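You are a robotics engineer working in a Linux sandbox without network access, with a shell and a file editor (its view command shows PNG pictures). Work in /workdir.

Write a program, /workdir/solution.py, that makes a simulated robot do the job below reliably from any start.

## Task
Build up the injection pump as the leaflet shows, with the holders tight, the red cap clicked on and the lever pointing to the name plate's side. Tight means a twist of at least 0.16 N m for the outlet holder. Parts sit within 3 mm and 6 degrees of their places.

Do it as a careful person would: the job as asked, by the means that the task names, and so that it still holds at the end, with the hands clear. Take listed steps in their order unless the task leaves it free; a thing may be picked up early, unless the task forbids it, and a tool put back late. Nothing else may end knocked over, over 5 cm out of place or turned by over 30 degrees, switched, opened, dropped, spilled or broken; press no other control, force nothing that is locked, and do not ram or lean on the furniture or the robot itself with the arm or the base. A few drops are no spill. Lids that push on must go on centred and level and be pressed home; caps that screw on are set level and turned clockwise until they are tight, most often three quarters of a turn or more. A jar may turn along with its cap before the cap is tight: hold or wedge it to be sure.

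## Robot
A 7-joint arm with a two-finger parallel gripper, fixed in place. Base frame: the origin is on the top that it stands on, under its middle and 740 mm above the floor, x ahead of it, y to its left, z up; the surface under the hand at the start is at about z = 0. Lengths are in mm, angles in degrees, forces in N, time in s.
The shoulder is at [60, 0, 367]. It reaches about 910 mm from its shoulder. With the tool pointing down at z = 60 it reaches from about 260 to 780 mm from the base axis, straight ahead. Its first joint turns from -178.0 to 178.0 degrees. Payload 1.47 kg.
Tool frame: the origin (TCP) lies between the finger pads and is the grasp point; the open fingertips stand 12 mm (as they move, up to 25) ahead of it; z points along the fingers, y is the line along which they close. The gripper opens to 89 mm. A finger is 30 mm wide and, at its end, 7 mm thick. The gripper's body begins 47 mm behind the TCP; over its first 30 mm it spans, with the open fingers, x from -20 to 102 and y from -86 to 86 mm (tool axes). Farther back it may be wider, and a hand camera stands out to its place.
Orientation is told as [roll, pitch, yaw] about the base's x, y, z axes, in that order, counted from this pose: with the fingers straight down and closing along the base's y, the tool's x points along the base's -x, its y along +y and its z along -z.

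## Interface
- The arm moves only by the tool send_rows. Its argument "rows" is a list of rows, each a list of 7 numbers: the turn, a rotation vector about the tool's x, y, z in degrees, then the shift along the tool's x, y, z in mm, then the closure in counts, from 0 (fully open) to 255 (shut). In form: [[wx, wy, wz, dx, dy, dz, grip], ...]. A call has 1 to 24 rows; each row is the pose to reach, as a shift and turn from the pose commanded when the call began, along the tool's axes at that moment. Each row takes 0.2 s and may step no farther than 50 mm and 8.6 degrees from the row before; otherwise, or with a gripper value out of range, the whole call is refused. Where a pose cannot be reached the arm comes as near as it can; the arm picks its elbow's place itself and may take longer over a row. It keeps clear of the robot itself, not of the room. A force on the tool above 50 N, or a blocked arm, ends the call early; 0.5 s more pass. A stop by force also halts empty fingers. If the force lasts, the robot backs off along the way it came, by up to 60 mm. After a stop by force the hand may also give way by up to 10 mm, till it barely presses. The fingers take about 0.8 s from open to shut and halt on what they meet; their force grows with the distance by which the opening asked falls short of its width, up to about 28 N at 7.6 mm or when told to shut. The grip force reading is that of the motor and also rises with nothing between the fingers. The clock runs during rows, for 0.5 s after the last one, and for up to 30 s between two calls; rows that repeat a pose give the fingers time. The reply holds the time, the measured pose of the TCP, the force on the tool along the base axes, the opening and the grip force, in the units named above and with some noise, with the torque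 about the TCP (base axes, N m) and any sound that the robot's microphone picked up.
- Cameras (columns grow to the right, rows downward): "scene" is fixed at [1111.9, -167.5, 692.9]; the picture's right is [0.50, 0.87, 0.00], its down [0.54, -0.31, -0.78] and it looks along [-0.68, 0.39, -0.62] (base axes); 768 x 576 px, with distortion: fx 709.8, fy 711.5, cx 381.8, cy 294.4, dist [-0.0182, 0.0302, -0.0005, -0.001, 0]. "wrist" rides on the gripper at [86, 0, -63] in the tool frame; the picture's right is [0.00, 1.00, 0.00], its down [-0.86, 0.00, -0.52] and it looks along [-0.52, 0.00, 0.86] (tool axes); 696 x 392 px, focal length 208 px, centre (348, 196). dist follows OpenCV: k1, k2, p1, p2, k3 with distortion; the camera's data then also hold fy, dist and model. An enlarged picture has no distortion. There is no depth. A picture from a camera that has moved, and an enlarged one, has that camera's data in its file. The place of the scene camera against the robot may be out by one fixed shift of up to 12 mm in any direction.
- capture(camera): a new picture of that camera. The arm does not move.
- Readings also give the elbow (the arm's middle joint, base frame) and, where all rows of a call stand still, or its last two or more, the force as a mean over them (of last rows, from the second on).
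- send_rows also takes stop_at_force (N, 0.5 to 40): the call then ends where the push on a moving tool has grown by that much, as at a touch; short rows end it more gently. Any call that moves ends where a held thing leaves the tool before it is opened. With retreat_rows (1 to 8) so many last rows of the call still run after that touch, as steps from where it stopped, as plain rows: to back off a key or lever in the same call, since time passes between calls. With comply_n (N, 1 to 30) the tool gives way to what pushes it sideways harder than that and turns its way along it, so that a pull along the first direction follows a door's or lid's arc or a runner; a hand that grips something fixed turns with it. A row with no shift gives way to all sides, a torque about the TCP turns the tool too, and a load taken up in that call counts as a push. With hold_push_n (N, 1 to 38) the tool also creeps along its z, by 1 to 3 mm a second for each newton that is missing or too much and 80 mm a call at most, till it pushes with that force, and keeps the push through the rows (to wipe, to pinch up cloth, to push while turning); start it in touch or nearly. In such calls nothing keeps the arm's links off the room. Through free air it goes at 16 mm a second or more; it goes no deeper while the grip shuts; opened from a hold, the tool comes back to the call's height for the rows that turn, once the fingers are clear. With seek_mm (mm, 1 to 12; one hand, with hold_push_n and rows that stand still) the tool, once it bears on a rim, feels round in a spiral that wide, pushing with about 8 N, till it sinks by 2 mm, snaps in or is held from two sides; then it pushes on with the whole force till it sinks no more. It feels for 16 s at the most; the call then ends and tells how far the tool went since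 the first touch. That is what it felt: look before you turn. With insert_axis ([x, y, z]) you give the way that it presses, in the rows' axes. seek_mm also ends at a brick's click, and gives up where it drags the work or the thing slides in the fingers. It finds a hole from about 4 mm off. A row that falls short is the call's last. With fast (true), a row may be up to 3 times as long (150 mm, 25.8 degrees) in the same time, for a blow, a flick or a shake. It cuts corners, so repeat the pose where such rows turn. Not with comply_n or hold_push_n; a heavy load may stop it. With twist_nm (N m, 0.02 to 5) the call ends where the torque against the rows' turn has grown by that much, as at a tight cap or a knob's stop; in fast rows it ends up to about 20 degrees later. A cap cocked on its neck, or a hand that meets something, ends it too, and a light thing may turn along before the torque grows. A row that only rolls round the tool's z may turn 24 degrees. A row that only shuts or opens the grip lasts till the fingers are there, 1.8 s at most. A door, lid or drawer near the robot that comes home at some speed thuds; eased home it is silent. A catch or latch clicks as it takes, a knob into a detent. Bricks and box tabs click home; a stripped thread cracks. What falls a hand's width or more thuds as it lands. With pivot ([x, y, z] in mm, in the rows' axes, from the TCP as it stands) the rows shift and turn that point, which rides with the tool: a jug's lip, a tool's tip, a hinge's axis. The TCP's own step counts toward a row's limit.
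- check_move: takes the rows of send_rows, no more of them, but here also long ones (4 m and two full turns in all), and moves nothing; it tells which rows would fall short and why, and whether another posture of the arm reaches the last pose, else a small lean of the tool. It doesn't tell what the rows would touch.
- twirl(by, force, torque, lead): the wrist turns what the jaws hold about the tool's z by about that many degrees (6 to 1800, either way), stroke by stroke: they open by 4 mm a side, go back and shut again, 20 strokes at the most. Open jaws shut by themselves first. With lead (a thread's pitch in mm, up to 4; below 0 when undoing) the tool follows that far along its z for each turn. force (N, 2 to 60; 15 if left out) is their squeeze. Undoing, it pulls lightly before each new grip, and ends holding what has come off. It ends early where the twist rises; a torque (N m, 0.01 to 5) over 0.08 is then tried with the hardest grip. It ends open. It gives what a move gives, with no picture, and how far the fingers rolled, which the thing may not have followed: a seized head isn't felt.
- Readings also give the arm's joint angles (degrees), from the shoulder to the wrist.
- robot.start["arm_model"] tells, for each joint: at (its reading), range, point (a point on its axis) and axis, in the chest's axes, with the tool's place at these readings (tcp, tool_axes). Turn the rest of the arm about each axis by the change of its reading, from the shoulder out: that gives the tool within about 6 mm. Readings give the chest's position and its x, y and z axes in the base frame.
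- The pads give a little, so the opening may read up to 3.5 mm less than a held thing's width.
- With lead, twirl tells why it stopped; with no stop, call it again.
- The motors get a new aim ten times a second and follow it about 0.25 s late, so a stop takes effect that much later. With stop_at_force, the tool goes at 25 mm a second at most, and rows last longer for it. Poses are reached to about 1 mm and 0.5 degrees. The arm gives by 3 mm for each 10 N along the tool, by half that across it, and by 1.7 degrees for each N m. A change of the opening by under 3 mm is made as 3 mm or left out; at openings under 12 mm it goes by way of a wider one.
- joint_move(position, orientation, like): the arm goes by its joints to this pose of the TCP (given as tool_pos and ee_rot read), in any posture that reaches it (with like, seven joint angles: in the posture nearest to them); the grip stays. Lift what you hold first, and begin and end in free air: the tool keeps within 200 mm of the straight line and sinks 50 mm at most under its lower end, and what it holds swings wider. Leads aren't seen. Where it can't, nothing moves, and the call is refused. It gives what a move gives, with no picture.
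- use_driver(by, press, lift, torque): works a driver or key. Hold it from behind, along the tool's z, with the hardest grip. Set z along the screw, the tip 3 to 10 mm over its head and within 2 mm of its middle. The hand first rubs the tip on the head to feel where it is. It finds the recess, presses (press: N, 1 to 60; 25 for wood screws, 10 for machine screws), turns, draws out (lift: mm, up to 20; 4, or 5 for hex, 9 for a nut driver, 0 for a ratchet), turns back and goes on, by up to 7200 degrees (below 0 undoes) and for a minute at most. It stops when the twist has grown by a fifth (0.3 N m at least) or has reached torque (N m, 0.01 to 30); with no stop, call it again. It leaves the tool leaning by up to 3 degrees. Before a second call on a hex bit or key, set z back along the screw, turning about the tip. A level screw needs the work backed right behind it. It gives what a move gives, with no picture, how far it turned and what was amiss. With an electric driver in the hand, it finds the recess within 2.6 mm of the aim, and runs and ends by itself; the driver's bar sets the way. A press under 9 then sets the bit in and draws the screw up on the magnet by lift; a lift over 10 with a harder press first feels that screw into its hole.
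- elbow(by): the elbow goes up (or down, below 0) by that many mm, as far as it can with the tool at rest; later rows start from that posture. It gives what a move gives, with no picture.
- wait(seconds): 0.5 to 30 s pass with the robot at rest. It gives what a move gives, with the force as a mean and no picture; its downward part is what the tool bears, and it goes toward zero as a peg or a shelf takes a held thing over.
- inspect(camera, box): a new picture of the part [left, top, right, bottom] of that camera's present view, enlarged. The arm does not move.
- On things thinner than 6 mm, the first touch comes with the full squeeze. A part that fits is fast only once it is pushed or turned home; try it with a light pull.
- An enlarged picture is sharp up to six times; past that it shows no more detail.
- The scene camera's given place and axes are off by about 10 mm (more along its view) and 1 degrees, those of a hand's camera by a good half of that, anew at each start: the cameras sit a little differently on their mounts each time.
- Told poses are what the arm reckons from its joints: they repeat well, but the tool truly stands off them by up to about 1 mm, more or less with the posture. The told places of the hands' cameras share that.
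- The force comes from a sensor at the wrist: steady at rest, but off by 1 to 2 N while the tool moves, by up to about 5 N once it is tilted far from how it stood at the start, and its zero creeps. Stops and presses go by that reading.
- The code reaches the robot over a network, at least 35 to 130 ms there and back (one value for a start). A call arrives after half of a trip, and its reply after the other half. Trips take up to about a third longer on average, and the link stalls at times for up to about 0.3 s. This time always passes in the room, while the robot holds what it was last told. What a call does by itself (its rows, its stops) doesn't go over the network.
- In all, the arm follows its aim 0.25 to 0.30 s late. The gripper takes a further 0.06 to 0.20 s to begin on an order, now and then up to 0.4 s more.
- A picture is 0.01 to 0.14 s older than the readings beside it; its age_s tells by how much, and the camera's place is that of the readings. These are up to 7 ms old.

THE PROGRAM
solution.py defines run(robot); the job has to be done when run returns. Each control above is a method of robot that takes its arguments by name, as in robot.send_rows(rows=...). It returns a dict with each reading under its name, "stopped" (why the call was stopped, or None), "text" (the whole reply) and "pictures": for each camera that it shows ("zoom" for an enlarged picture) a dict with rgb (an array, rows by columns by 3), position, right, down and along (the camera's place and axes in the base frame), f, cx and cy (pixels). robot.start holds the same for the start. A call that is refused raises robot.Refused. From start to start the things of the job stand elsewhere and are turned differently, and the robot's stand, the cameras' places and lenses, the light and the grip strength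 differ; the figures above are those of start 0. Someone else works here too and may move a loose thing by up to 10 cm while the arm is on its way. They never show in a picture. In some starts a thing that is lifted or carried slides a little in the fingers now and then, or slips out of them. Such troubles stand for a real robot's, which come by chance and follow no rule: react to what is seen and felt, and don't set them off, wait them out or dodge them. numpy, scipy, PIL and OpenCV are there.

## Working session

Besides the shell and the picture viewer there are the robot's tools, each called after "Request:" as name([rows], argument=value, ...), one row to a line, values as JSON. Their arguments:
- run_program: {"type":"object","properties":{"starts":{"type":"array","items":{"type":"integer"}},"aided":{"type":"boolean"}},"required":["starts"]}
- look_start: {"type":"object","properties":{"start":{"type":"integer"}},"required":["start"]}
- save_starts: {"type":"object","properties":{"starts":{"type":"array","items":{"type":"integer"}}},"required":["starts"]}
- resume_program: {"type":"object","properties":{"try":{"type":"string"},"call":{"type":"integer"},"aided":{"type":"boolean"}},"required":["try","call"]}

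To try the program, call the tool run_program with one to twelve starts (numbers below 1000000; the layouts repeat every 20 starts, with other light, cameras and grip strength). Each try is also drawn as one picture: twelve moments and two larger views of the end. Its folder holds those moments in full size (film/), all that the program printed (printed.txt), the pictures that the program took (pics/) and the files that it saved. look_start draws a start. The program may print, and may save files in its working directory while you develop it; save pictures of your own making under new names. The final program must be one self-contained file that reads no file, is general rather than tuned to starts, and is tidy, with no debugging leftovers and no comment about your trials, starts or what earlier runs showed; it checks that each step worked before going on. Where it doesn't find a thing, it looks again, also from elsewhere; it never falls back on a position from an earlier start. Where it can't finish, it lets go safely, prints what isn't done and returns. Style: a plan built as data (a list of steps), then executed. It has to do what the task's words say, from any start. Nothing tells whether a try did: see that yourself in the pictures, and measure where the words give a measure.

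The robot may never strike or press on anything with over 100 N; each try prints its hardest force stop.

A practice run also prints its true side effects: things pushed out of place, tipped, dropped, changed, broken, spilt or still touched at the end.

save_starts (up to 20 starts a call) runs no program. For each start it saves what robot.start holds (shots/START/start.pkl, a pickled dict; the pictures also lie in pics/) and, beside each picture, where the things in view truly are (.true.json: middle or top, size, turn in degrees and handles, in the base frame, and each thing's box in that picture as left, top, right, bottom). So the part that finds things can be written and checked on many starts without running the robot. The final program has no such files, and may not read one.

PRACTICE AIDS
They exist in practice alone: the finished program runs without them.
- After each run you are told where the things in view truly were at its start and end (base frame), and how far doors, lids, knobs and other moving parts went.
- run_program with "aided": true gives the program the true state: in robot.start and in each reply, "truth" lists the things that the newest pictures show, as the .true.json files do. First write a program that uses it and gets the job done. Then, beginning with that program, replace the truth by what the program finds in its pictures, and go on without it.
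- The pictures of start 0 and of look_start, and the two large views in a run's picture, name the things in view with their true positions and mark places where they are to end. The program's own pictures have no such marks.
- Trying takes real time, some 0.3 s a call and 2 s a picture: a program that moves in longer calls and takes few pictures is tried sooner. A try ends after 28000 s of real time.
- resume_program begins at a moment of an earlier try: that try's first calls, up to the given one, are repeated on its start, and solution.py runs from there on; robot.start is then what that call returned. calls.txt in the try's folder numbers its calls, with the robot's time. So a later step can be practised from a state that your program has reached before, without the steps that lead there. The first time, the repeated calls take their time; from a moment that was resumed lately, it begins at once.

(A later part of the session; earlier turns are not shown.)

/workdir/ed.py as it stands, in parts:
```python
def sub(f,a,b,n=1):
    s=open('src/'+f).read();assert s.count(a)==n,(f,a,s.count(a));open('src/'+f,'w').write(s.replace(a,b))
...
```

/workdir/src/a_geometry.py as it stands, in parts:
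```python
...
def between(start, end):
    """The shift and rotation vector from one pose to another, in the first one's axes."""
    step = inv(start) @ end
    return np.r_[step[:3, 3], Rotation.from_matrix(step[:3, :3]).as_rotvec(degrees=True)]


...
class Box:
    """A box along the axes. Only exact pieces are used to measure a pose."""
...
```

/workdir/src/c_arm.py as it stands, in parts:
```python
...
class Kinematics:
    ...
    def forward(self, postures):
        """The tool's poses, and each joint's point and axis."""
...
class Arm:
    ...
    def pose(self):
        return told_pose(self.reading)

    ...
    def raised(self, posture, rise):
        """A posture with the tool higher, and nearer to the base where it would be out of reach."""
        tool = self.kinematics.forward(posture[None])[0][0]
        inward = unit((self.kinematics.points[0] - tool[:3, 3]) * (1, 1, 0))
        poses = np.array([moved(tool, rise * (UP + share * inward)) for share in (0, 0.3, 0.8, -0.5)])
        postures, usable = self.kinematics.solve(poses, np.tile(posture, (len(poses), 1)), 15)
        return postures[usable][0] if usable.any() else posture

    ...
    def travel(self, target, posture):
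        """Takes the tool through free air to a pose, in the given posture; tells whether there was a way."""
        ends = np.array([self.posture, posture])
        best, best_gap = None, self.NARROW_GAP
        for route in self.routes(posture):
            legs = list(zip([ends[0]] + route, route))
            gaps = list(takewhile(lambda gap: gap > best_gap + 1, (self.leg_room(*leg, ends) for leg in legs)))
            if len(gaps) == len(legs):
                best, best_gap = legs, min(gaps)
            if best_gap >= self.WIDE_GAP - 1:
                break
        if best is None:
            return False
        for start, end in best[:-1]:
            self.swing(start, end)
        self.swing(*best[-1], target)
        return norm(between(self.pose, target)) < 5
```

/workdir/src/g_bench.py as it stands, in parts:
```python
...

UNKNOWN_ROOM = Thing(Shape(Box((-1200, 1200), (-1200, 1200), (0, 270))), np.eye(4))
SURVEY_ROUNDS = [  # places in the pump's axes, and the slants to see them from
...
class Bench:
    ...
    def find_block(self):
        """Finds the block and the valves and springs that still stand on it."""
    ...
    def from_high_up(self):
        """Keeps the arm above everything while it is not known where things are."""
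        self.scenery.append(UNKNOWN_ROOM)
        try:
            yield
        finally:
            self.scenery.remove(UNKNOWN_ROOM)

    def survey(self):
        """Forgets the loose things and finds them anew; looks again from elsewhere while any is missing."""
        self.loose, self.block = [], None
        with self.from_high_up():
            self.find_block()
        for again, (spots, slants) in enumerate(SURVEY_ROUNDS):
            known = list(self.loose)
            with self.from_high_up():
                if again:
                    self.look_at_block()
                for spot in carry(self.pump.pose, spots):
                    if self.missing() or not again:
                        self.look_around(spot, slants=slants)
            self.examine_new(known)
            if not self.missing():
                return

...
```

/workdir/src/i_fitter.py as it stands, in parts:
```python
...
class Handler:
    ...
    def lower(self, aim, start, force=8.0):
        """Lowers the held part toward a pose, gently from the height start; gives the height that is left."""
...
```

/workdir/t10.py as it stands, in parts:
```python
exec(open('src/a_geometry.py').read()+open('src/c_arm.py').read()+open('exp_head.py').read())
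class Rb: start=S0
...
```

```bash
cd /workdir && cat src/a_geometry.py src/b_vision.py
```

```text
"""Builds up the in-line injection pump as its leaflet shows.

Every thing is a solid model. The models' edges are matched to pictures of the
wrist camera to find, measure and check the parts, and the same models keep the
hand and the arm clear of the room. Lengths are in mm, angles in degrees, and a
pose is a 4 x 4 matrix in the robot's base frame.
"""
from contextlib import contextmanager
from dataclasses import dataclass, field, replace
from functools import lru_cache
from itertools import takewhile

import cv2
import numpy as np
from numpy.linalg import inv, norm
from scipy.optimize import least_squares
from scipy.spatial.transform import Rotation

UP = np.array([0.0, 0.0, 1.0])
FINGERS_DOWN = np.diag([-1.0, 1.0, -1.0, 1.0])


class Trouble(Exception):
    """A step did not work out; it may be tried again."""


# ------------------------------------------------------------------ poses

def shift(x=0.0, y=0.0, z=0.0):
    pose = np.eye(4)
    pose[:3, 3] = x, y, z
    return pose


def turn(axes, degrees):
    pose = np.eye(4)
    pose[:3, :3] = Rotation.from_euler(axes, degrees, degrees=True).as_matrix()
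    return pose


def twist(six):
    """The pose for a shift (first three numbers) and a rotation vector, or the poses for a list of them."""
    six = np.array(six, float)
    pose = np.tile(np.eye(4), six.shape[:-1] + (1, 1))
    pose[..., :3, 3] = six[..., :3]
    pose[..., :3, :3] = Rotation.from_rotvec(six[..., 3:], degrees=True).as_matrix()
    return pose


def between(start, end):
    """The shift and rotation vector from one pose to another, in the first one's axes."""
    step = inv(start) @ end
    return np.r_[step[:3, 3], Rotation.from_matrix(step[:3, :3]).as_rotvec(degrees=True)]


def moved(poses, by):
    poses = np.array(poses)
    poses[..., :3, 3] += by
    return poses


def carry(poses, points):
    """Points as they stand after one pose, or after each of many."""
    return points @ poses[..., :3, :3].swapaxes(-1, -2) + poses[..., None, :3, 3]


def unit(vectors):
    return vectors / (norm(vectors, axis=-1, keepdims=True) + 1e-12)


def angle(a, b):
    return np.degrees(np.arccos(np.clip(np.sum(unit(a) * unit(b), -1), -1, 1)))


def grid(*axes):
    return np.stack(np.meshgrid(*axes, indexing="ij"), -1).reshape(-1, len(axes)).astype(float)


def spaced(low, high, spacing):
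    return np.linspace(low, high, int(np.ceil(abs(high - low) / spacing)) + 1)


# ----------------------------------------------------------------- solids

class Box:
    """A box along the axes. Only exact pieces are used to measure a pose."""

    def __init__(self, x, y, z, exact=False):
        self.low, self.high = np.sort(np.array([x, y, z], float)).T
        self.exact = exact

    def distance(self, points):
        out = np.maximum(self.low - points, points - self.high)
        return norm(np.maximum(out, 0), axis=-1) + np.minimum(out.max(-1), 0)

    def surface(self, spacing):
        points = grid(*(spaced(a, b, spacing) for a, b in zip(self.low, self.high)))
        return points[self.distance(points) > -1e-6]

    def edges(self, eye, spacing):
        for axis in range(3):
            values = list(zip(self.low, self.high))
            ticks = spaced(*values[axis], spacing)
            values[axis] = (ticks[1:] + ticks[:-1]) / 2
            points = grid(*values)
            yield points, np.tile(np.eye(3)[axis], (len(points), 1))


class Lathe:
    """An outline of (radius, height) pairs, turned about an upright axis."""
    CELL = 0.1

    def __init__(self, outline, at=(0, 0), exact=True):
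        self.outline = np.array(outline, float)
        self.foot = np.array([*at, 0.0])
        self.exact = exact
        radius, bottom, top = self.outline[:, 0].max(), self.outline[:, 1].min(), self.outline[:, 1].max()
        self.low = self.foot + (-radius, -radius, bottom)
        self.high = self.foot + (radius, radius, top)
        self.corner = np.array([0, bottom - 1])
        self.last_cell = np.round(np.array([radius + 1, top - bottom + 2]) / self.CELL)
        inside = np.zeros(self.last_cell[::-1].astype(int) + 1, np.uint8)
        cv2.fillPoly(inside, [np.round((self.outline - self.corner) / self.CELL).astype(np.int32)], 1)
        self.field = self.CELL * (cv2.distanceTransform(1 - inside, cv2.DIST_L2, 5)
                                  - cv2.distanceTransform(inside, cv2.DIST_L2, 5) + inside)

    def distance(self, points):
        x, y, z = np.moveaxis(points - self.foot, -1, 0)
        wanted = (np.stack([np.hypot(x, y), z], -1) - self.corner) / self.CELL
        cell = np.clip(wanted, 0, self.last_cell)
        index = (cell + 0.5).astype(int)
        value, beyond = self.field[index[..., 1], index[..., 0]], norm(wanted - cell, axis=-1) * self.CELL
        return np.where(beyond > 0, np.hypot(np.maximum(value - 1, 0), beyond + 1), value)

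    def ring(self, radius, height, spacing):
        turns = spaced(0, 2 * np.pi, min(spacing / max(radius, 0.1), 0.6))[1:] + 0.03
        out = np.c_[np.cos(turns), np.sin(turns), 0 * turns]
        return self.foot + radius * out + height * UP, np.cross(UP, out)

    def surface(self, spacing):
        return np.vstack([self.ring(*(a + share * (b - a)), spacing)[0]
                          for a, b in zip(self.outline, self.outline[1:])
                          for share in spaced(0, 1, spacing / norm(b - a))[1:]])

    def edges(self, eye, spacing):
        x, y, _ = eye - self.foot
        for radius, height in self.outline:
            if radius:
                yield self.ring(radius, height, spacing)
        for (radius, bottom), (other, top) in zip(self.outline, self.outline[1:]):
            if radius == other and top - bottom > 2.5 and np.hypot(x, y) > radius:
                heights = spaced(bottom + 0.5, top - 0.5, spacing)
                for side in (-1, 1):
                    limb = np.arctan2(y, x) + side * np.arccos(radius / np.hypot(x, y))
                    yield (self.foot + grid([radius * np.cos(limb)], [radius * np.sin(limb)], heights),
                           np.tile(UP, (len(heights), 1)))


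def cylinder(radius, bottom, top, at=(0, 0), exact=False):
    return Lathe([(0, bottom), (radius, bottom), (radius, top), (0, top)], at, exact)


class Placed:
    """A piece set at a pose within a larger shape."""

    def __init__(self, piece, pose):
        self.piece, self.pose, self.exact = piece, pose, piece.exact
        corners = carry(pose, grid(*zip(piece.low, piece.high)))
        self.low, self.high = corners.min(0), corners.max(0)

    def distance(self, points):
        return self.piece.distance(carry(inv(self.pose), points))

    def surface(self, spacing):
        return carry(self.pose, self.piece.surface(spacing))

    def edges(self, eye, spacing):
        for points, along in self.piece.edges(carry(inv(self.pose), eye[None])[0], spacing):
            yield carry(self.pose, points), along @ self.pose[:3, :3].T


class Shape:
    """A union of boxes and lathed pieces."""
    FAR = 30.0

    def __init__(self, *pieces):
        self.pieces = pieces
        self.low = np.min([piece.low for piece in pieces], 0)
        self.high = np.max([piece.high for piece in pieces], 0)
        self.middle = (self.low + self.high) / 2
        self.radius = norm(self.high - self.low) / 2
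        self.corners = grid(*zip(self.low, self.high))

    def distance(self, points, far=FAR):
        """Signed distances of a list of points, capped at far."""
        result = np.full(len(points), far)
        for piece in self.pieces:
            near = within(points, piece.low - far, piece.high + far)
            result[near] = np.minimum(result[near], piece.distance(points[near]))
        return result

    @lru_cache(maxsize=None)
    def surface(self, spacing=5.0):
        return np.vstack([piece.surface(spacing) for piece in self.pieces])

    def edges(self, eye, spacing, exact):
        """The edge points that show from the eye, and the edges' directions there."""
        found = [edge for piece in self.pieces if piece.exact or not exact for edge in piece.edges(eye, spacing)]
        points, along = (np.vstack(column) for column in zip(*found))
        shown = ~hidden(points, eye, [Thing(self, np.eye(4))], min(2 * self.radius, 120))
        return points[shown], along[shown]


def within(points, low, high):
    """The numbers of the points that lie in a box."""
    index = np.flatnonzero((points[:, 2] < high[2]) & (points[:, 2] > low[2]))
    for axis in (0, 1):
        values = points[index, axis]
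        index = index[(values > low[axis]) & (values < high[axis])]
    return index


@dataclass(eq=False)
class Thing:
    shape: Shape
    pose: np.ndarray
    kind: object = None

    @property
    def middle(self):
        return carry(self.pose, self.shape.middle[None])[0]


def distance(things, points, far=Shape.FAR):
    """For points in an array of any form, the distance to the nearest thing."""
    flat = points.reshape(-1, 3)
    result = np.full(len(flat), far)
    for thing in things:
        corners = carry(thing.pose, thing.shape.corners)
        near = within(flat, corners.min(0) - far, corners.max(0) + far)
        if len(near):
            local = carry(inv(thing.pose), flat[near])
            result[near] = np.minimum(result[near], thing.shape.distance(local, far))
    return result.reshape(points.shape[:-1])


def hidden(points, eye, things, reach):
    """Which points have one of the things on their way to the eye."""
    steps = np.r_[0.4, 0.9, 1.6, 2.6, np.arange(4, max(reach, 5), 3.0)]
    rays = points[:, None] + steps[:, None] * unit(eye - points)[:, None]
    return (distance(things, rays, far=0.5) < -0.15).any(1)


# ----------------------------------------------------------------- vision

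class View:
    """A picture and the pose of its camera (x right, y down, z along)."""

    def __init__(self, picture, pose, gains=1.0):
        self.pose, self.eye, self.focal = pose, pose[:3, 3], picture["f"]
        self.centre = np.array([picture["cx"], picture["cy"]]) - 0.5
        self.image = cv2.GaussianBlur((picture["rgb"] * gains).astype(np.float32), (0, 0), 0.8)
        self.size = np.array(self.image.shape[1::-1])

    def project(self, points):
        local = (points - self.eye) @ self.pose[:3, :3]
        return self.focal * local[..., :2] / np.maximum(local[..., 2:], 1) + self.centre

    def scale(self, point):
        """Pixels to the mm at a point."""
        return self.focal / max((point - self.eye) @ self.pose[:3, 2], 1)

    def shows(self, points, border=3):
        pixels = self.project(points)
        return ((pixels > border) & (pixels < self.size - border)).all(-1)

    def onto(self, pixels, point, normal=UP):
        """Where the rays of pixels meet a plane."""
        rays = np.insert((pixels - self.centre) / self.focal, 2, 1, -1) @ self.pose[:3, :3].T
        return self.eye + rays * ((point - self.eye) @ normal / (rays @ normal))[..., None]

    def colours(self, points, image=None):
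        """What the picture, or another image of its size, holds at a table of points."""
        image = self.image if image is None else image
        return cv2.remap(image, self.project(points).astype(np.float32), None, cv2.INTER_LINEAR)

    def sees(self, points, covers):
        """Which of the points lie in the picture with nothing in front of them."""
        shown = self.shows(points)
        if shown.any():
            depth = min(norm(points[shown] - self.eye, axis=1).min() - 40, 200)
            shown[shown] = ~hidden(points[shown], self.eye, covers, depth)
        return shown

    def silhouettes(self, things):
        mask = np.zeros(self.image.shape[:2], np.float32)
        for thing in things:
            for piece in thing.shape.pieces:
                points = carry(thing.pose, piece.surface(max(4, norm(piece.high - piece.low) / 12)))
                points = points[(points - self.eye) @ self.pose[:3, 2] > 25]
                if len(points):
                    cv2.fillConvexPoly(mask, cv2.convexHull(np.round(self.project(points)).astype(np.int32)), 1)
        return mask

    def patch(self, point, cell, half, tint, thinning=0):
        """Maps of the edges and of a tint round a point, in cells of so many mm; and their zoom."""
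        zoom = 1 / (cell * self.scale(point))
        warp, size = np.c_[zoom * np.eye(2), half - zoom * self.project(point)], (2 * half + 1,) * 2
        image = cv2.warpAffine(cv2.GaussianBlur(self.image, (0, 0), 0.6 / zoom), warp, size,
                               borderMode=cv2.BORDER_REPLICATE)
        maps = np.dstack([edge_directions(image, thinning), likeness(image, tint) if tint else np.zeros(size)])
        inside = cv2.warpAffine(np.ones(self.image.shape[:2], np.float32), warp, size)
        return (maps * inside[..., None]).astype(np.float32), zoom

    def outline(self, shape, pose, spacing, exact):
        """A shape's visible edge points in its own axes, their pixels, and the edges' normals there."""
        points, along = shape.edges(carry(inv(pose), self.eye[None])[0], spacing, exact)
        pixels = self.project(carry(pose, points))
        tangents = unit(self.project(carry(pose, points + 0.05 * along)) - pixels)
        cells = np.round(pixels / (spacing * self.scale(pose[:3, 3])))
        kept = slice(None) if exact else np.unique(cells, axis=0, return_index=True)[1]
        return points[kept], pixels[kept], tangents[kept, ::-1] * (1, -1)

    def edges_across(self, pixels, normals, reach):
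        """How far along each normal the nearest clear edge lies, and whether there is one."""
        steps = np.arange(-int(reach) - 2, int(reach) + 3)
        profile = 0
        for aside in (-1.5, 0, 1.5):
            at = pixels[:, None] + steps[:, None] * normals[:, None] + aside * (normals[:, None, ::-1] * (1, -1))
            profile = profile + cv2.remap(self.image, at.astype(np.float32), None, cv2.INTER_LINEAR,
                                          borderMode=cv2.BORDER_REPLICATE) / 3
        slope = norm(profile[:, 2:] - profile[:, :-2], axis=2) / 2
        before, here, after = slope[:, :-2], slope[:, 1:-1], slope[:, 2:]
        peaks = np.where((here >= before) & (here >= after), here * np.exp(-(steps[2:-2] / reach) ** 2), 0)
        best = np.arange(len(pixels)), peaks.argmax(1)
        between_pixels = 0.5 * (before - after) / np.minimum(before - 2 * here + after, -1e-6)
        return steps[2:-2][best[1]] + between_pixels[best], peaks[best] > 1.5


def edge_directions(patch, thinning=0):
    """For each pixel, the doubled angle of the edge there as a vector that grows to 1 with its contrast.

    Thinning weakens smooth shading against sharp edges.
    """
    dx, dy = (cv2.Sobel(patch, cv2.CV_32F, *order, scale=1 / 8) for order in ((1, 0), (0, 1)))
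    xx, yy, xy = (dx * dx).sum(2), (dy * dy).sum(2), (dx * dy).sum(2)
    grain, around = np.percentile((xx + yy)[::3, ::3], 30), cv2.GaussianBlur(xx + yy, (0, 0), 1.2)
    return np.dstack([xx - yy, 2 * xy]) / (xx + yy + 6 + 6 * min(grain, 3) + thinning * around)[..., None]


def doubled(normals):
    return np.c_[normals[:, 0] ** 2 - normals[:, 1] ** 2, 2 * normals.prod(1), np.zeros(len(normals))]


def likeness(image, tint):
    """How near each pixel comes to a tint, from 0 to 1."""
    logs = np.log(image + 4)
    return np.exp(-(norm(logs[..., ::2] - logs[..., 1:2] - tint, axis=-1) / (0.14 + 0.42 * norm(tint))) ** 2)


def search(view, shape, poses, reach, cell, tint=None, normal=UP):
    """Slides the shape in each of the poses along a plane; gives the best score and the pose with it.

    The score tells how well the edges agree and, with a tint, how much of the shape has that colour.
    """
    middle = Thing(shape, poses[0]).middle
    inner, slack = int(1.3 * shape.radius / cell) + 3, int(reach / cell) + 1
    maps, zoom = view.patch(middle, cell, inner + slack, tint)
    anchor, best = view.project(middle), (-1, poses[0])
    for pose in poses:
        _, pixels, normals = view.outline(shape, pose, 2 * cell, exact=False)
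        body = view.project(carry(pose, shape.surface())) if tint else anchor[None]
        template = np.zeros((2 * inner + 1, 2 * inner + 1, 3), np.float32)
        for at, weights in ((pixels, doubled(normals)), (body, np.tile([0, 0, 0.5], (len(body), 1)))):
            column, row = np.clip(np.round(zoom * (at - anchor)).astype(int) + inner, 0, 2 * inner).T
            np.add.at(template, (row, column), weights / len(at))
        _, score, _, place = cv2.minMaxLoc(cv2.matchTemplate(maps, template, cv2.TM_CCORR))
        if score > best[0]:
            spot = Thing(shape, pose).middle
            found = view.onto(view.project(spot) + (np.array(place) - slack) / zoom, spot, normal)
            best = score, moved(pose, found - spot)
    return best


@dataclass
class Evidence:
    """What a picture says about a part that is thought to be there."""
    shown: float = 0.0    # the share of its edges that can be seen
    length: float = 0.0   # their length
    edges: float = 0.0    # how well the picture's edges follow them, up to 1
    colour: float = 0.0   # how much of it has its colour, up to 1


def evidence(view, part, covers, cell=0.7):
    points, pixels, normals = view.outline(part.shape, part.pose, 1.5, exact=False)
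    body = carry(part.pose, part.shape.surface(4.0))
    shown, body = view.sees(carry(part.pose, points), covers), body[view.sees(body, covers)]
    if shown.sum() < 10 or not len(body):
        return Evidence()
    half = int(1.4 * part.shape.radius / cell)
    maps, zoom = view.patch(part.middle, cell, half, part.kind.tint)
    on_edges, on_body = (cv2.remap(maps, (zoom * (at[None] - view.project(part.middle)) + half).astype(np.float32),
                                   None, cv2.INTER_LINEAR)[0] for at in (pixels[shown], view.project(body)))
    return Evidence(shown.mean(), 1.5 * shown.sum(), (on_edges * doubled(normals[shown])).sum(1).mean(),
                    on_body[:, 2].mean())


def likeliest(view, shape, poses, covers, cell=0.6):
    """Of many poses close to the first, the one whose edges the picture follows best."""
    points, _, normals = view.outline(shape, poses[0], 1.5, exact=True)
    shown = view.sees(carry(poses[0], points), covers)
    if shown.sum() < 10:
        return poses[0]
    middle, half = Thing(shape, poses[0]).middle, int((1.4 * shape.radius + 20) / cell)
    maps, zoom = view.patch(middle, cell, half, None, thinning=6)
    at = zoom * (view.project(carry(poses, points[shown])) - view.project(middle)) + half
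    scores = (cv2.remap(maps, at.astype(np.float32), None, cv2.INTER_LINEAR) * doubled(normals[shown])).sum(-1)
    return poses[scores.mean(1).argmax()]


def steps_to(limit, step):
    """Values from 0 out to the limit on either side."""
    return np.array(sorted(np.arange(-(limit // step), limit // step + 1) * step, key=abs))


def best_of(fits):
    return max(fits, key=lambda fit: fit[0])


def about_middle(shape, pose, changes, axes=np.eye(4)):
    """The pose after each of the changes, which act along the given axes at the shape's middle."""
    frame = moved(axes, Thing(shape, pose).middle - axes[:3, 3])
    return frame @ np.array(changes) @ inv(frame) @ pose


def refine(views, shape, pose, leeway, covers=(), axes=np.eye(4), reaches=(1.5, 0.9, 0.5, 0.3)):
    """Fits a pose to the pictures' edges; gives the share of the shape's edges that were found, and the pose.

    Leeway tells how far the pose may be off: three shifts and three turns along the given axes.
    """
    prior = np.diag(np.array(leeway, float) ** -2)
    change, fitted, share = np.zeros(6), pose, 0.0
    for reach in reaches:
        nudged = about_middle(shape, pose, [twist(change + 0.01 * nudge) for nudge in np.eye(6)], axes)
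        rows = []
        for view in views:
            scale = view.scale(Thing(shape, pose).middle)
            points, pixels, normals = view.outline(shape, fitted, max(1.2, 3 / scale), exact=True)
            shown = view.sees(carry(fitted, points), covers)
            if shown.any():
                points, pixels, normals = points[shown], pixels[shown], normals[shown]
                offsets, found = view.edges_across(pixels, normals, max(1.5, reach * scale))
                slopes = ((view.project(carry(nudged, points)) - pixels) * normals).sum(-1).T / 0.01
                rows.append(np.c_[np.c_[slopes, offsets] / max(0.4, reach * scale / 3), found])
        if sum(map(len, rows)) < 20:
            return 0.0, pose
        rows = np.vstack(rows)
        slopes, offsets, found, step = rows[:, :6], rows[:, 6], rows[:, 7], np.zeros(6)
        for _ in range(8):
            weighted = slopes.T * found / (1 + (offsets - slopes @ step) ** 2) * min(1, 40 / len(rows))
            step = np.linalg.solve(weighted @ slopes + prior, weighted @ offsets - prior @ change)
        change = change + step
        fitted = about_middle(shape, pose, [twist(change)], axes)[0]
        share = float(np.mean(found * (abs(offsets - slopes @ step) < 2)))
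    return share, fitted
```

```bash
cd /workdir && cat t54.py t44.py ed.py build.sh dbg.py exp.py; tail -15 runs/026_start130/log.txt
```

```text
from t44 import *
f,b,a=at_call('026_start137','state527',528);step=PLAN[13];kind=CAP;part=[p for p in b.loose if p.kind is CAP][0]
ap,w=f.planner.pickup(part,Goal([b.pump.pose@step.seat],sorted({0,kind.drop/2,kind.drop}),kind.entry+22))
a.swing=lambda s,e,t=None:print('  swing',s.round(),e.round());t0=time.time();a.travel(ap.above,ap.posture);print(time.time()-t0)
f,b,a=at_call('026_start130','state492',507);a.swing=lambda s,e,t=None:print('  swing',s.round(),e.round());print(a.posture,a.pose[:3,3])
b.block=None;b.loose=[];b.scenery.append(UNKNOWN_ROOM);t0=time.time();tr=a.travel
def travel(t,p):
    ends=np.array([a.posture,p]);print('goal',p.round(),a.body_room(ends),np.array([min(a.leg_room(*l,ends) for l in zip([ends[0]]+r,r)) for r in list(a.routes(p))]).round());return tr(t,p)
a.travel=travel
print(b.camera.face((b.pump.pose@shift(300,-25))[:3,3],420,[STAND],slants=(0,)),time.time()-t0)
from t29 import *
def at_call(run,st,call):
    d=pickle.load(open('runs/%s/%s.pkl'%(run,st),'rb'));R=Replay(run);b=Bench(R);b.pump=Thing(PUMP,d['pump']);b.block=Thing(BLOCK,d['block']);b.camera.mount=d['mount'];b.camera.gains=d['gains']
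    b.scenery=[Thing(SHEET_AND_PROP,d['sheet']),Thing(NEIGHBOUR,d['pump'])];b.loose=[Thing(KINDS[k].shape,p,KINDS[k]) for k,p in d['loose']]
    b.fitted={PLAN[i]:Thing(PLAN[i].kind.shape,p,PLAN[i].kind) for i,p in d.get('fitted',[])}
    rec=[e for e in R.rec if not isinstance(e[2],str)]
    b.arm.reading=[r for n,k,r in rec[:call+1] if 'tool_pos' in r][-1];f=Fitter(b);f.done={PLAN[i] for i in d['done']};f.rec=rec
    return f,b,b.arm
if __name__=='__main__':
  for st,call in (('state527',528),('state556',557)):
    f,b,a=at_call('026_start137',st,call);step=PLAN[13];kind=CAP;part=[p for p in b.loose if p.kind is CAP][0]
    ap,w=f.planner.pickup(part,Goal([b.pump.pose@step.seat],sorted({0,kind.drop/2,kind.drop}),kind.entry+22))
    ends=np.array([a.posture,ap.posture]);print(ends.round(),a.body_room(ends),a.link_room(ends),ap.above[:3,3],a.pose[:3,3])
    for route in a.routes(ap.posture):
        legs=list(zip([ends[0]]+route,route));print(np.array([a.leg_room(*l,ends) for l in legs]),end=' ')
    print()
def sub(f,a,b,n=1):
    s=open('src/'+f).read();assert s.count(a)==n,(f,a,s.count(a));open('src/'+f,'w').write(s.replace(a,b))
def cut(f,a,b,new):
    """replace from the start of a up to the start of b"""
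    s=open('src/'+f).read();assert s.count(a)==1,(f,a,s.count(a));i=s.index(a);j=s.index(b,i+1) if b else len(s);open('src/'+f,'w').write(s[:i]+new+s[j:])
cd /workdir; cat src/[a-y]_*.py dbg.py rec.py ${1:-exp.py} > solution.py; python -c "import solution"
LOG=[]
NOTE={'f':None,'robot':None}
def note(*a):
    r=NOTE['robot'];line=('%4d '%r.n if r else '')+' '.join(map(str,a))
    if NOTE['f']: NOTE['f'].write(line+'\n');NOTE['f'].flush()
    else: print(line)
def snap(f):
    import pickle
    b=f.bench;r=NOTE['robot']
    if r is None: return
    pickle.dump(dict(mount=b.camera.mount,gains=b.camera.gains,pump=b.pump.pose,block=b.block.pose if b.block else None,sheet=b.scenery[0].pose,loose=[(KINDS.index(p.kind),p.pose) for p in b.loose],
      fitted=[(PLAN.index(s),t.pose) for s,t in b.fitted.items()],done=[PLAN.index(s) for s in f.done],opening=f.arm.opening),open('state%d.pkl'%r.n,'wb'))
    import os,shutil
    if not os.path.exists('bench.pkl'): shutil.copy('state%d.pkl'%r.n,'bench.pkl');note('loose',len(b.loose))
def revive(robot,first,d):
    now=robot.start;first['pictures']['wrist']['rgb']=np.zeros((392,696,3),np.uint8);robot.start=first
    robot=Recorder(robot);NOTE.update(f=open('log.txt','w'),robot=robot)
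    b=Bench(robot);b.arm.reading=robot.wait(seconds=.5);b.pump=Thing(PUMP,d['pump']);b.block=Thing(BLOCK,d['block']);b.camera.mount=d['mount'];b.camera.gains=d['gains']
    b.scenery=[Thing(SHEET_AND_PROP,d['sheet']),Thing(NEIGHBOUR,d['pump'])];b.loose=[Thing(KINDS[k].shape,p,KINDS[k]) for k,p in d['loose']]
    b.fitted={PLAN[i]:Thing(PLAN[i].kind.shape,p,PLAN[i].kind) for i,p in d.get('fitted',[])};b.arm.opening=d.get('opening',0)
    f=Fitter(b);f.done={PLAN[i] for i in d.get('done',[])};_pk.dump(d,open('bench.pkl','wb'));return f
_run=run
def run(robot):
    robot=Recorder(robot);NOTE.update(f=open('log.txt','w'),robot=robot)
    _run(robot)
 476 pump 0.46 [-0.16  0.25 -0.62  0.01  0.01  0.02]
 477 seated 0.97 [ 0.33  0.27  1.7   0.12 -0.13  0.  ]
 481 pump 0.64 [-0.1   0.26  0.05  0.02 -0.01  0.07]
 487 press [ 1.12  0.33 -1.6 ] [0.1, -16.2, 28.3] , 1.0]] | heard: snap
 491 pump 0.64 [-0.08  0.36 -0.47 -0.02  0.02 -0.06]
 492 seated 0.93 [ 0.24  0.45  0.46  0.32 -0.08  0.  ]
 492 == dipstick t=1084
 492 drag None [270. 691.  23.] [-24. -27.  -0.] [-2.56 -4.42 47.02] [ 0.1   0.18 -0.98]
 504 dragged [-19.49 -14.22   0.36] [0.6, 0.4, 29.4] None
 507 TROUBLE the parts block is nowhere to be seen
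 507 TROUBLE the parts block is nowhere to be seen
 507 TROUBLE the parts block is nowhere to be seen
 507 TROUBLE the parts block is nowhere to be seen
 507 TROUBLE the parts block is nowhere to be seen
 507 TROUBLE the parts block is nowhere to be seen
```

```bash
cd /workdir && python - <<'E'
from ed import *
sub('g_bench.py',"Box((-1200, 1200), (-1200, 1200), (0, 270))","Box((-1500, 1500), (-1500, 1500), (-500, 270))")
E
sh build.sh; OMP_NUM_THREADS=1 python t54.py 2>&1 | cut -c1-300 | tail -20
```

```text
  swing [  18.   28.    1.  114.   54.   62. -136.] [  18.   16.   -0.  112.   49.   71. -125.]
  swing [  18.   16.   -0.  112.   49.   71. -125.] [-10.  33.  -4. 125.  87.  36. -86.]
  swing [-10.  33.  -4. 125.  87.  36. -86.] [ -6.  23.  63. 150. 132. -27. -51.]
  swing [ -6.  23.  63. 150. 132. -27. -51.] [ -6.  23.  63. 150. 132. -27. -51.]
1.026364803314209
[ 85.3  48.4 -11.8  87.3   8.5  33.6 111.8] [234.7 650.1 112.5]
goal [81. 22. -1. 90. -9. 57. 39.] [-187.8   27.5] [16. 16. 16. 16. 16. 16. 16. 16. 16. 16. 16. 16. 16. 16. 16. 16. 16. 16. 16. 16. 16. 16. 16. 16. 16. 16. 16. 16. 16. 16. 16. 16. 16. 16. 16. 16. 16. 16. 16. 16. 16. 16. 16. 16. 16. 16. 16.
 16. 16. 16. 16. 16. 16. 16. 16. 16. 16. 16. 16. 16. 16.]
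  swing [ 85.  48. -12.  87.   8.  34. 112.] [81. 22. -1. 90. -9. 57. 39.]
goal [ 85.  43.   0.  55. -14.  81.  87.] [-187.8   27.5] [16. 16. 16. 16. 16. 16. 16. 16. 16. 16. 16. 16. 16. 16. 16. 16. 16. 16. 16. 16. 16. 16. 16. 16. 16. 16. 16. 16. 16. 16. 16. 16. 16. 16. 16. 16. 16. 16. 16. 16. 16. 16. 16. 16. 16. 16. 16.
 16. 16. 16. 16. 16. 16. 16. 16. 16. 16. 16. 16. 16. 16.]
  swing [ 85.  48. -12.  87.   8.  34. 112.] [ 85.  43.   0.  55. -14.  81.  87.]
goal [ 73.  20.  -1.  94.   6.  53. -22.] [-187.8   27.5] [-21.   6.  -7.  13.  16.  16.  16.   9.  16.  16.  16.  16.  16.  16.  16.  16.  16.  16.  16.  16.  16.  16.  16.  16.  16.  16.  16.  16.  16.  16.  16.  16.  16.  16.  16.  16.  16.
  16.  16.  16.  16.  16.  16.  16.  16.  -0.  16.  16.  16.  16.  16.  16.  16.  16.  16.  16.  16.  16.  16.  16.  16.]
  swing [ 85.  48. -12.  87.   8.  34. 112.] [ 72.  19.  -1.  87.   5.  61. -21.]
  swing [ 72.  19.  -1.  87.   5.  61. -21.] [ 73.  20.  -1.  94.   6.  53. -22.]
False 7.431151628494263
```

```bash
cd /workdir && python - <<'E'
from ed import *
sub('c_arm.py','''        return norm(between(self.pose, target)) < 5
''','''        return norm(between(self.pose, target)) < 5

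    def climb(self, height):
        """Takes the tool up to a height, where it is much lower."""
        if self.pose[2, 3] < height - 50:
            posture = self.raised(self.posture, height - self.pose[2, 3])
            self.travel(self.kinematics.forward(posture[None])[0][0], posture)
''')
sub('g_bench.py','''        self.scenery.append(UNKNOWN_ROOM)
        try:''','''        self.arm.climb(310)
        self.scenery.append(UNKNOWN_ROOM)
        try:''')
sub('g_bench.py','''        self.loose, self.block = [], None
        with self.from_high_up():
            self.find_block()''','''        with self.from_high_up():
            self.loose, self.block = [], None
            self.find_block()''')
E
sh build.sh
```

```text
(no output)
```

Request:
run_program(starts=[120,128,130,137,138])

```text
start 120: the program ran to its end; ended at 1281 s after 622 calls; force stops 0; side effects: none; picture: runs/027_start120/film.png
truly, at the start (base frame, mm): pumping element middle [610.0, 71.0, 26.0], turned 35.0 degrees; delivery valve middle [590.0, 325.0, 53.0], turned 0.0 degrees; delivery spring middle [590.0, 275.0, 57.0], turned 0.0 degrees; pumping element middle [754.0, 206.0, 26.0], turned 20.0 degrees; delivery valve middle [640.0, 325.0, 53.0], turned 0.0 degrees; delivery spring middle [640.0, 275.0, 57.0], turned 0.0 degrees; pumping element middle [441.0, 223.0, 26.0], turned -107.0 degrees; delivery valve middle [690.0, 325.0, 53.0], turned 0.0 degrees; delivery spring middle [690.0, 275.0, 57.0], turned 0.0 degrees; dipstick middle [751.0, 393.0, 8.0], turned -147.0 degrees; speed lever middle [194.0, 123.0, 8.0], turned 140.0 degrees; outlet holder middle [407.0, 44.0, 17.0], turned 89.0 degrees; outlet holder middle [311.0, 201.0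, 17.0], turned 50.0 degrees; outlet holder middle [518.0, 408.0, 17.0], turned 94.0 degrees; breather cap middle [443.0, 427.0, 10.0], turned -33.0 degrees; pump parts block middle [640.0, 300.0, 27.0], turned 0.0 degrees
truly, at the end (base frame, mm): dipstick middle [228.0, 325.0, 60.0], turned 56.0 degrees; speed lever middle [468.0, 285.0, 79.0], turned 0.0 degrees; outlet holder middle [282.0, 325.0, 133.0], turned 150.0 degrees; outlet holder middle [340.0, 325.0, 133.0], turned -73.0 degrees; outlet holder middle [398.0, 325.0, 133.0], turned -43.0 degrees; breather cap middle [468.0, 345.0, 81.0], turned -107.0 degrees; pump parts block middle [640.0, 300.0, 27.0], turned 0.0 degrees; leaflet middle [357.0, 597.0, 133.0], turned 3.0 degrees; pump nut middle [55.0, 300.0, 90.0], turned 0.0 degrees
The pump is built up.

start 128: the program ran to its end; ended at 1224 s after 586 calls; force stops 0; side effects: none; picture: runs/027_start128/film.png
truly, at the start (base frame, mm): pumping element middle [531.0, 327.0, 26.0], turned 155.0 degrees; delivery valve middle [590.0, 275.0, 53.0], turned 0.0 degrees; delivery spring middle [590.0, 225.0, 57.0], turned 0.0 degrees; pumping element middle [727.0, 390.0, 26.0], turned 35.0 degrees; delivery valve middle [640.0, 275.0, 53.0], turned 0.0 degrees; delivery spring middle [640.0, 225.0, 57.0], turned 0.0 degrees; pumping element middle [719.0, 85.0, 26.0], turned -130.0 degrees; delivery valve middle [690.0, 275.0, 53.0], turned 0.0 degrees; delivery spring middle [690.0, 225.0, 57.0], turned 0.0 degrees; dipstick middle [576.0, 152.0, 40.0], turned 54.0 degrees; speed lever middle [521.0, 122.0, 8.0], turned 9.0 degrees; outlet holder middle [396.0, 156.0, 17.0], turned -17.0 degrees; outlet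 holder middle [298.0, 193.0, 17.0], turned -110.0 degrees; outlet holder middle [403.0, 13.0, 17.0], turned -135.0 degrees; breather cap middle [332.0, 79.0, 10.0], turned 101.0 degrees; pump parts block middle [640.0, 250.0, 27.0], turned 0.0 degrees
truly, at the end (base frame, mm): dipstick middle [228.0, 275.0, 60.0], turned -150.0 degrees; speed lever middle [468.0, 235.0, 79.0], turned -1.0 degrees; outlet holder middle [282.0, 275.0, 133.0], turned -85.0 degrees; outlet holder middle [398.0, 275.0, 133.0], turned -72.0 degrees; outlet holder middle [340.0, 275.0, 133.0], turned -74.0 degrees; breather cap middle [468.0, 295.0, 81.0], turned -155.0 degrees; leaflet middle [384.0, 475.0, 133.0], turned 1.0 degrees; pump parts block middle [640.0, 250.0, 27.0], turned 0.0 degrees
The pump is built up.

start 130: the program ran to its end; ended at 1456 s after 715 calls; force stops 0; side effects: none; picture: runs/027_start130/film.png
truly, at the start (base frame, mm): pumping element middle [254.0, 526.0, 26.0], turned -141.0 degrees; delivery valve middle [219.0, 669.0, 53.0], turned 49.0 degrees; delivery spring middle [257.0, 637.0, 57.0], turned 49.0 degrees; pumping element middle [305.0, 346.0, 26.0], turned -101.0 degrees; delivery valve middle [252.0, 707.0, 53.0], turned 49.0 degrees; delivery spring middle [290.0, 675.0, 57.0], turned 49.0 degrees; pumping element middle [141.0, 650.0, 26.0], turned -157.0 degrees; delivery valve middle [284.0, 745.0, 53.0], turned 49.0 degrees; delivery spring middle [322.0, 713.0, 57.0], turned 49.0 degrees; dipstick middle [362.0, 732.0, 8.0], turned 58.0 degrees; speed lever middle [221.0, 431.0, 8.0], turned -50.0 degrees; outlet holder middle [72.0, 366.0, 17.0], turned 64.0 degrees; outlet holder middle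 [179.0, 305.0, 17.0], turned 111.0 degrees; outlet holder middle [431.0, 526.0, 17.0], turned 39.0 degrees; breather cap middle [-127.0, 326.0, 10.0], turned 150.0 degrees; pump nut middle [-173.0, 251.0, 90.0], turned 45.0 degrees
truly, at the end (base frame, mm): dipstick middle [-69.0, 391.0, 60.0], turned 180.0 degrees; speed lever middle [129.0, 533.0, 79.0], turned 47.0 degrees; outlet holder middle [-30.0, 429.0, 133.0], turned -42.0 degrees; outlet holder middle [11.0, 470.0, 133.0], turned -28.0 degrees; outlet holder middle [52.0, 511.0, 133.0], turned 30.0 degrees; breather cap middle [87.0, 575.0, 81.0], turned 122.0 degrees; pump parts block middle [250.0, 665.0, 27.0], turned 55.0 degrees; leaflet middle [-120.0, 685.0, 133.0], turned 54.0 degrees; pump nut middle [-173.0, 251.0, 90.0], turned 45.0 degrees
red cap: the part is not in the hand
The pump is built up.

start 137: the program ran to its end; ended at 1328 s after 626 calls; force stops 0; side effects: none; picture: runs/027_start137/film.png
truly, at the start (base frame, mm): pumping element middle [622.0, 150.0, 26.0], turned 159.0 degrees; delivery valve middle [590.0, 325.0, 53.0], turned 0.0 degrees; delivery spring middle [590.0, 275.0, 57.0], turned 0.0 degrees; pumping element middle [700.0, 498.0, 26.0], turned -159.0 degrees; delivery valve middle [640.0, 325.0, 53.0], turned 0.0 degrees; delivery spring middle [640.0, 275.0, 57.0], turned 0.0 degrees; pumping element middle [611.0, 47.0, 26.0], turned -34.0 degrees; delivery valve middle [690.0, 325.0, 53.0], turned 0.0 degrees; delivery spring middle [690.0, 275.0, 57.0], turned 0.0 degrees; dipstick middle [769.0, 259.0, 8.0], turned -109.0 degrees; speed lever middle [321.0, 52.0, 8.0], turned -113.0 degrees; outlet holder middle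 [415.0, 192.0, 17.0], turned -147.0 degrees; outlet holder middle [520.0, 183.0, 17.0], turned 55.0 degrees; outlet holder middle [177.0, 224.0, 17.0], turned 13.0 degrees; breather cap middle [235.0, 168.0, 10.0], turned -88.0 degrees; pump parts block middle [640.0, 300.0, 27.0], turned 0.0 degrees
truly, at the end (base frame, mm): dipstick middle [228.0, 325.0, 60.0], turned 70.0 degrees; speed lever middle [468.0, 285.0, 79.0], turned 1.0 degrees; outlet holder middle [282.0, 325.0, 133.0], turned -82.0 degrees; outlet holder middle [340.0, 325.0, 133.0], turned 107.0 degrees; outlet holder middle [398.0, 325.0, 133.0], turned -52.0 degrees; breather cap middle [468.0, 345.0, 81.0], turned 0.0 degrees; pump parts block middle [640.0, 300.0, 27.0], turned 0.0 degrees; leaflet middle [349.0, 552.0, 133.0], turned 5.0 degrees; pump nut middle [55.0, 300.0, 90.0], turned 0.0 degrees
outlet holder 2: the part is not in the hand
The pump is built up.

start 138: the program ran to its end; ended at 1231 s after 589 calls; force stops 0; side effects: none; picture: runs/027_start138/film.png
truly, at the start (base frame, mm): pumping element middle [462.0, 335.0, 26.0], turned 151.0 degrees; delivery valve middle [525.0, 291.0, 53.0], turned 1.0 degrees; delivery spring middle [526.0, 241.0, 57.0], turned 1.0 degrees; pumping element middle [389.0, 341.0, 26.0], turned 63.0 degrees; delivery valve middle [575.0, 292.0, 53.0], turned 1.0 degrees; delivery spring middle [576.0, 242.0, 57.0], turned 1.0 degrees; pumping element middle [674.0, 101.0, 26.0], turned -108.0 degrees; delivery valve middle [625.0, 293.0, 53.0], turned 1.0 degrees; delivery spring middle [626.0, 243.0, 57.0], turned 1.0 degrees; dipstick middle [445.0, 64.0, 8.0], turned 48.0 degrees; speed lever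 middle [563.0, 89.0, 8.0], turned -50.0 degrees; outlet holder middle [192.0, 94.0, 17.0], turned 179.0 degrees; outlet holder middle [318.0, 128.0, 17.0], turned -36.0 degrees; outlet holder middle [342.0, 72.0, 17.0], turned -59.0 degrees; breather cap middle [413.0, 143.0, 10.0], turned 85.0 degrees; pump nut middle [5.0, 250.0, 90.0], turned 0.0 degrees
truly, at the end (base frame, mm): dipstick middle [178.0, 275.0, 60.0], turned 48.0 degrees; speed lever middle [418.0, 235.0, 79.0], turned 1.0 degrees; outlet holder middle [348.0, 275.0, 133.0], turned -70.0 degrees; outlet holder middle [290.0, 275.0, 133.0], turned -69.0 degrees; outlet holder middle [232.0, 275.0, 133.0], turned -88.0 degrees; breather cap middle [418.0, 295.0, 81.0], turned 100.0 degrees; pump parts block middle [576.0, 267.0, 27.0], turned 1.0 degrees; leaflet middle [310.0, 506.0, 133.0], turned 7.0 degrees; pump nut middle [5.0, 250.0, 90.0], turned 0.0 degrees
The pump is built up.
```

```bash
cd /workdir && for s in 130 137; do echo == $s; grep -n -B12 -A22 "TROUBLE" runs/027_start$s/log.txt | cut -c1-170; done; grep -E "drag|RELAY|refused|seek" runs/027*/log.txt | cut -c1-200
```

```text
== 130
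160- 469 bring 1.2 tilt 0 [ 80.  30.   5. 110.  -3.  41. -78.]
161- 472 load [0.72 0.72] [ 0.67  0.35 -0.01 -0.   -0.43  1.92]
162- 473 pump 0.76 [ 0.14 -0.11 -0.48  0.01 -0.02 -0.03]
163- 475 lower stopped in row 7: the force on [ 0.96 -0.04 13.44] [0.4, 0.6, 0.1]
164- 476 seek stopped in row 6: it sank and bears again, or is held from two sides; the commanded pose is now the measured one [ 0.63 -0.54  0.36]
165- 478 load [0.64 0.64] [ 0.29  0.08 -0.06 -0.07 -0.07  2.16]
166- 482 pump 0.57 [-0.04 -0.49 -0.51 -0.02 -0.01 -0.1 ]
167- 483 seated 0.86 [-0.17 -0.07  0.73 -0.24  1.97  1.82] e 0.76 c 0.84 slant 30
168- 483 == red cap t=1061
169- 483 take red cap [-127.  326.    9.] direct cost 4.0 tilt 0/0 w29
170- 490 measure 0.95 [-0.21 -0.87 -0.2  -0.06 -0.07  0.01]
171- 496 grip 29 0.0 [ 0.44  0.13 -0.14  0.23 -0.05 -0.01]
172: 496 TROUBLE the part is not in the hand
173- 506 pump 0.83 [ 0.2   0.58 -0.87  0.03 -0.   -0.1 ]
174- 507 seated 0.06 [-0.04  0.04 -2.51  0.09 -0.2  -0.  ] e 0.07 c 0.04 slant 30
175- 510 pump 0.83 [-0.07  0.39 -0.5   0.01 -0.02 -0.03]
176- 511 seated 0.85 [-0.25  0.32 -7.1   0.27  0.21  0.  ] e 0.68 c 0.86 slant 30
177- 514 pump 0.84 [ 0.26  0.01 -0.42  0.01 -0.01 -0.  ]
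178- 515 seated 0.84 [ 0.02  0.28 -7.17  0.27 -0.06  0.  ] e 0.68 c 0.85 slant 30
179- 518 pump 0.69 [ 0.03 -0.05  0.08  0.01 -0.03  0.02]
180- 519 seated 0.82 [-0.02  0.32 -7.57  0.18 -0.07  0.  ] e 0.70 c 0.86 slant 30
181- 522 pump 0.61 [-0.07 -0.39 -0.14  0.   -0.   -0.02]
182- 523 seated 0.86 [-0.15 -0.06  1.01 -0.04  1.87  1.78] e 0.67 c 0.88 slant 30
183- 526 pump 0.58 [-0.12 -0.43  0.07  0.    0.   -0.  ]
184- 527 seated 0.28 [ 0.03 -0.17  0.08 -0.6  -0.05 -0.  ] e 0.30 c 0.05 slant 30
185- 534 examine red cap [-98. 285.   9.] 0 -> ('red cap', '0', array([-0.2, -0.8, -0.1]))
186- 534 == red cap t=1129
187- 534 take red cap [-99. 284.   9.] direct cost 6.3 tilt 30/30 w29
188- 541 measure 0.94 [-1.13  0.25 -0.35  0.04  0.46 -0.02]
189- 550 grip 29 28.9 [-0.02  0.43  0.12 -0.21  0.03  0.32]
190- 551 bring 1.4 tilt 30 [77. 40.  0. 95. 35. 58. 54.]
191- 556 load [0.91 0.91] [-0.25 -0.19  0.2  -0.04 -0.29 -0.14]
192- 557 pump 0.57 [ 0.07  0.05  0.17  0.01 -0.01 -0.08]
193- 559 lower stopped in row 7: the force on [-0.04  0.34  8.04] [-0.5, 0.9, -0.3]
194- 560 seek stopped in row 6: it sank and bears again, or is held from two sides; the commanded pose is now the measured one [-1.22  0.12  1.2 ]
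== 137
115- 340 lower  [-0.39  0.31  0.09] [-0.7, 0.1, -1.8]
116- 344 pump 0.43 [-0.35  0.11  0.38 -0.   -0.01  0.01]
117- 345 seated 0.84 [-0.11  1.01 -1.51  0.78  0.12  0.  ] e 0.60 c 0.81 slant 61
118- 350 pump 0.54 [ 0.09  0.08  0.26 -0.    0.01 -0.  ]
119- 359 twirl None 1030.0 7 [0.02, -0.11, -0.01]
120- 360 twirl the twist at the wrist rose to the torque asked for 421.0 5 [-0.01, -0.11, 0.01]
121- 364 pump 0.39 [ 0.06  0.48  0.41 -0.01  0.   -0.01]
122- 365 seated 0.69 [-0.1   0.14 -7.04  0.12  0.05  0.  ] e 0.48 c 0.85 slant 24
123- 365 == outlet holder 2 t=669
124- 365 take outlet holder [520. 183.  16.] direct cost 6.9 tilt 21/75 w34
125- 370 measure 0.66 [ 0.21 -0.18  0.12 -0.12 -0.04 -0.01]
126- 374 grip 33.6 33.6 [ 0.33 -0.25 -0.1   0.14  0.02 -0.1 ]
127: 375 TROUBLE the part is not in the hand
128- 383 examine outlet holder [428. 165.  16.] 96 -> ('outlet holder', '96', array([-0.2,  0.3, -0. ]))
129- 383 == outlet holder 2 t=713
130- 383 take outlet holder [428. 166.  16.] direct cost 6.8 tilt 21/75 w34
131- 387 measure 0.71 [ 0.16 -0.18  0.3  -0.26  0.12 -0.03]
132- 396 grip 33.6 33.6 [-0.47  0.15 -0.17 -0.05  0.19 -0.12]
133- 397 bring 2.6 tilt 75 [ 16.  18.  -0. 143.  86.  76.  21.]
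134- 397 refused [ 61.  29. -36. 125.  15.  53. 156.] [ 16.   8.  -0. 145.  84.  77.  28.]
135- 402 load [0.8 0.8] [ 0.19  0.22 -0.27  0.09 -0.41 -0.02]
136- 403 pump 0.55 [-0.19  0.24  0.22 -0.   -0.05  0.02]
137- 405 lower  [-0.01  0.4  -0.05] [-1.0, -0.5, -1.9]
138- 409 pump 0.38 [-0.08  0.16  0.11 -0.   -0.04  0.02]
139- 410 seated 0.96 [-0.77  1.69 -1.65  2.24  0.79  0.01] e 0.61 c 0.82 slant 69
140- 417 pump 0.54 [-0.08  0.05 -0.08 -0.   -0.   -0.  ]
141- 421 twirl None 1040.0 7 [0.07, -0.12, 0.0]
142- 422 twirl the twist at the wrist rose to the torque asked for 401.0 5 [0.07, -0.16, 0.01]
143- 426 pump 0.56 [-0.21  0.07 -0.26 -0.    0.01  0.01]
144- 427 seated 0.70 [ 0.    0.33 -7.08  0.46 -0.02  0.  ] e 0.50 c 0.83 slant 24
145- 427 == outlet holder 3 t=901
146- 427 take outlet holder [177. 224.  16.] direct cost 6.9 tilt 21/75 w34
147- 433 measure 0.87 [-0.16  0.17 -0.06 -0.16 -0.08 -0.02]
148- 436 grip 33.6 33.6 [-0.09  0.15 -0.04  0.15 -0.25 -0.15]
149- 437 bring 2.4 tilt 75 [  19.   31.   -7.  118.   70.   88. -152.]
runs/027_start120/log.txt: 125 seek stopped in row 6: it sank and bears again, or is held from two sides; the commanded pose is now the measured one [ 0.32 -1.12 -7.72]
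runs/027_start120/log.txt: 148 seek stopped in row 6: it sank and bears again, or is held from two sides; the commanded pose is now the measured one [-0.04 -1.06 -7.34]
runs/027_start120/log.txt: 272 seek stopped in row 6: it sank and bears again, or is held from two sides; the commanded pose is now the measured one [-0.36 -0.19 -0.62]
runs/027_start120/log.txt: 522 seek stopped in row 6: it sank and bears again, or is held from two sides; the commanded pose is now the measured one [ 0.03 -0.36  1.9 ]
runs/027_start120/log.txt: 547 take dipstick [751. 393.   8.] RELAY cost 7.0 tilt 25/93 w64
runs/027_start128/log.txt: 291 seek stopped in row 6: it sank and bears again, or is held from two sides; the commanded pose is now the measured one [ 0.06 -0.79  0.83]
runs/027_start128/log.txt: 375 refused [   6.    7.    1.  154.   85.   13. -121.] [  7.   7.  -0. 146.  76.  80.  27.]
runs/027_start128/log.txt: 428 refused [ -1.  31. -26. 130.  76.  69.   1.] [   3.   27.    0.  118.   67.  105. -148.]
runs/027_start128/log.txt: 509 seek stopped in row 6: it sank and bears again, or is held from two sides; the commanded pose is now the measured one [-0.26 -0.08  1.54]
runs/027_start130/log.txt: 172 seek stopped in row 6: it sank and bears again, or is held from two sides; the commanded pose is now the measured one [-0.91 -0.88 -7.77]
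runs/027_start130/log.txt: 377 refused [ 82.  12.  -8. 145. -16.  42. 157.] [ 66.  12.  -0. 139.  88.  74.  30.]
runs/027_start130/log.txt: 420 refused [53. 70.  1. 42.  4. 88. 13.] [  69.   65.    0.   51.   47.  124. -137.]
runs/027_start130/log.txt: 476 seek stopped in row 6: it sank and bears again, or is held from two sides; the commanded pose is now the measured one [ 0.63 -0.54  0.36]
runs/027_start130/log.txt: 560 seek stopped in row 6: it sank and bears again, or is held from two sides; the commanded pose is now the measured one [-1.22  0.12  1.2 ]
runs/027_start130/log.txt: 582 drag None [271. 691.  23.] [-23. -27.  -0.] [-0.   -5.11 47.02] [ 0.    0.21 -0.98]
runs/027_start130/log.txt: 589 dragged [-15.24 -12.2    0.1 ] [5.8, 10.6, 22.9] None
runs/027_start130/log.txt: 638 take dipstick [361. 733.   8.] RELAY cost 6.9 tilt 25/93 w64
runs/027_start130/log.txt: 674 refused [ 36.   9.  47. 130. -85.  13. -83.] [  35.   -8.   60.  146. -124.  -14.  -61.]
runs/027_start137/log.txt: 397 refused [ 61.  29. -36. 125.  15.  53. 156.] [ 16.   8.  -0. 145.  84.  77.  28.]
runs/027_start137/log.txt: 515 refused [ -8.  24.  66. 151. 129. -28. -49.] [  2. -12.  18. 135.  72.   3. -39.]
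runs/027_start137/log.txt: 528 seek stopped in row 6: it sank and bears again, or is held from two sides; the commanded pose is now the measured one [-0.23  0.13  2.29]
runs/027_start137/log.txt: 547 take dipstick [769. 259.   8.] RELAY cost 4.4 tilt 19/75 w6
runs/027_start137/log.txt: 593 seek stopped in row 6: it sank and bears again, or is held from two sides; the commanded pose is now the measured one [ 0.45 -0.38 -7.72]
runs/027_start138/log.txt: 220 seek stopped in row 6: it sank and bears again, or is held from two sides; the commanded pose is now the measured one [-0.21 -0.03 -0.19]
runs/027_start138/log.txt: 433 refused [  65.   -2.  -16.  165.  158.  -14. -109.] [ 31. -26.  -4. 158.  70.  32.   8.]
runs/027_start138/log.txt: 433 refused [  65.   -2.  -16.  165.  158.  -14. -109.] [ 48. -14. -10. 161. 114.   9. -51.]
runs/027_start138/log.txt: 482 seek stopped in row 6: it sank and bears again, or is held from two sides; the commanded pose is now the measured one [ 0.18 -1.15 -0.47]
```

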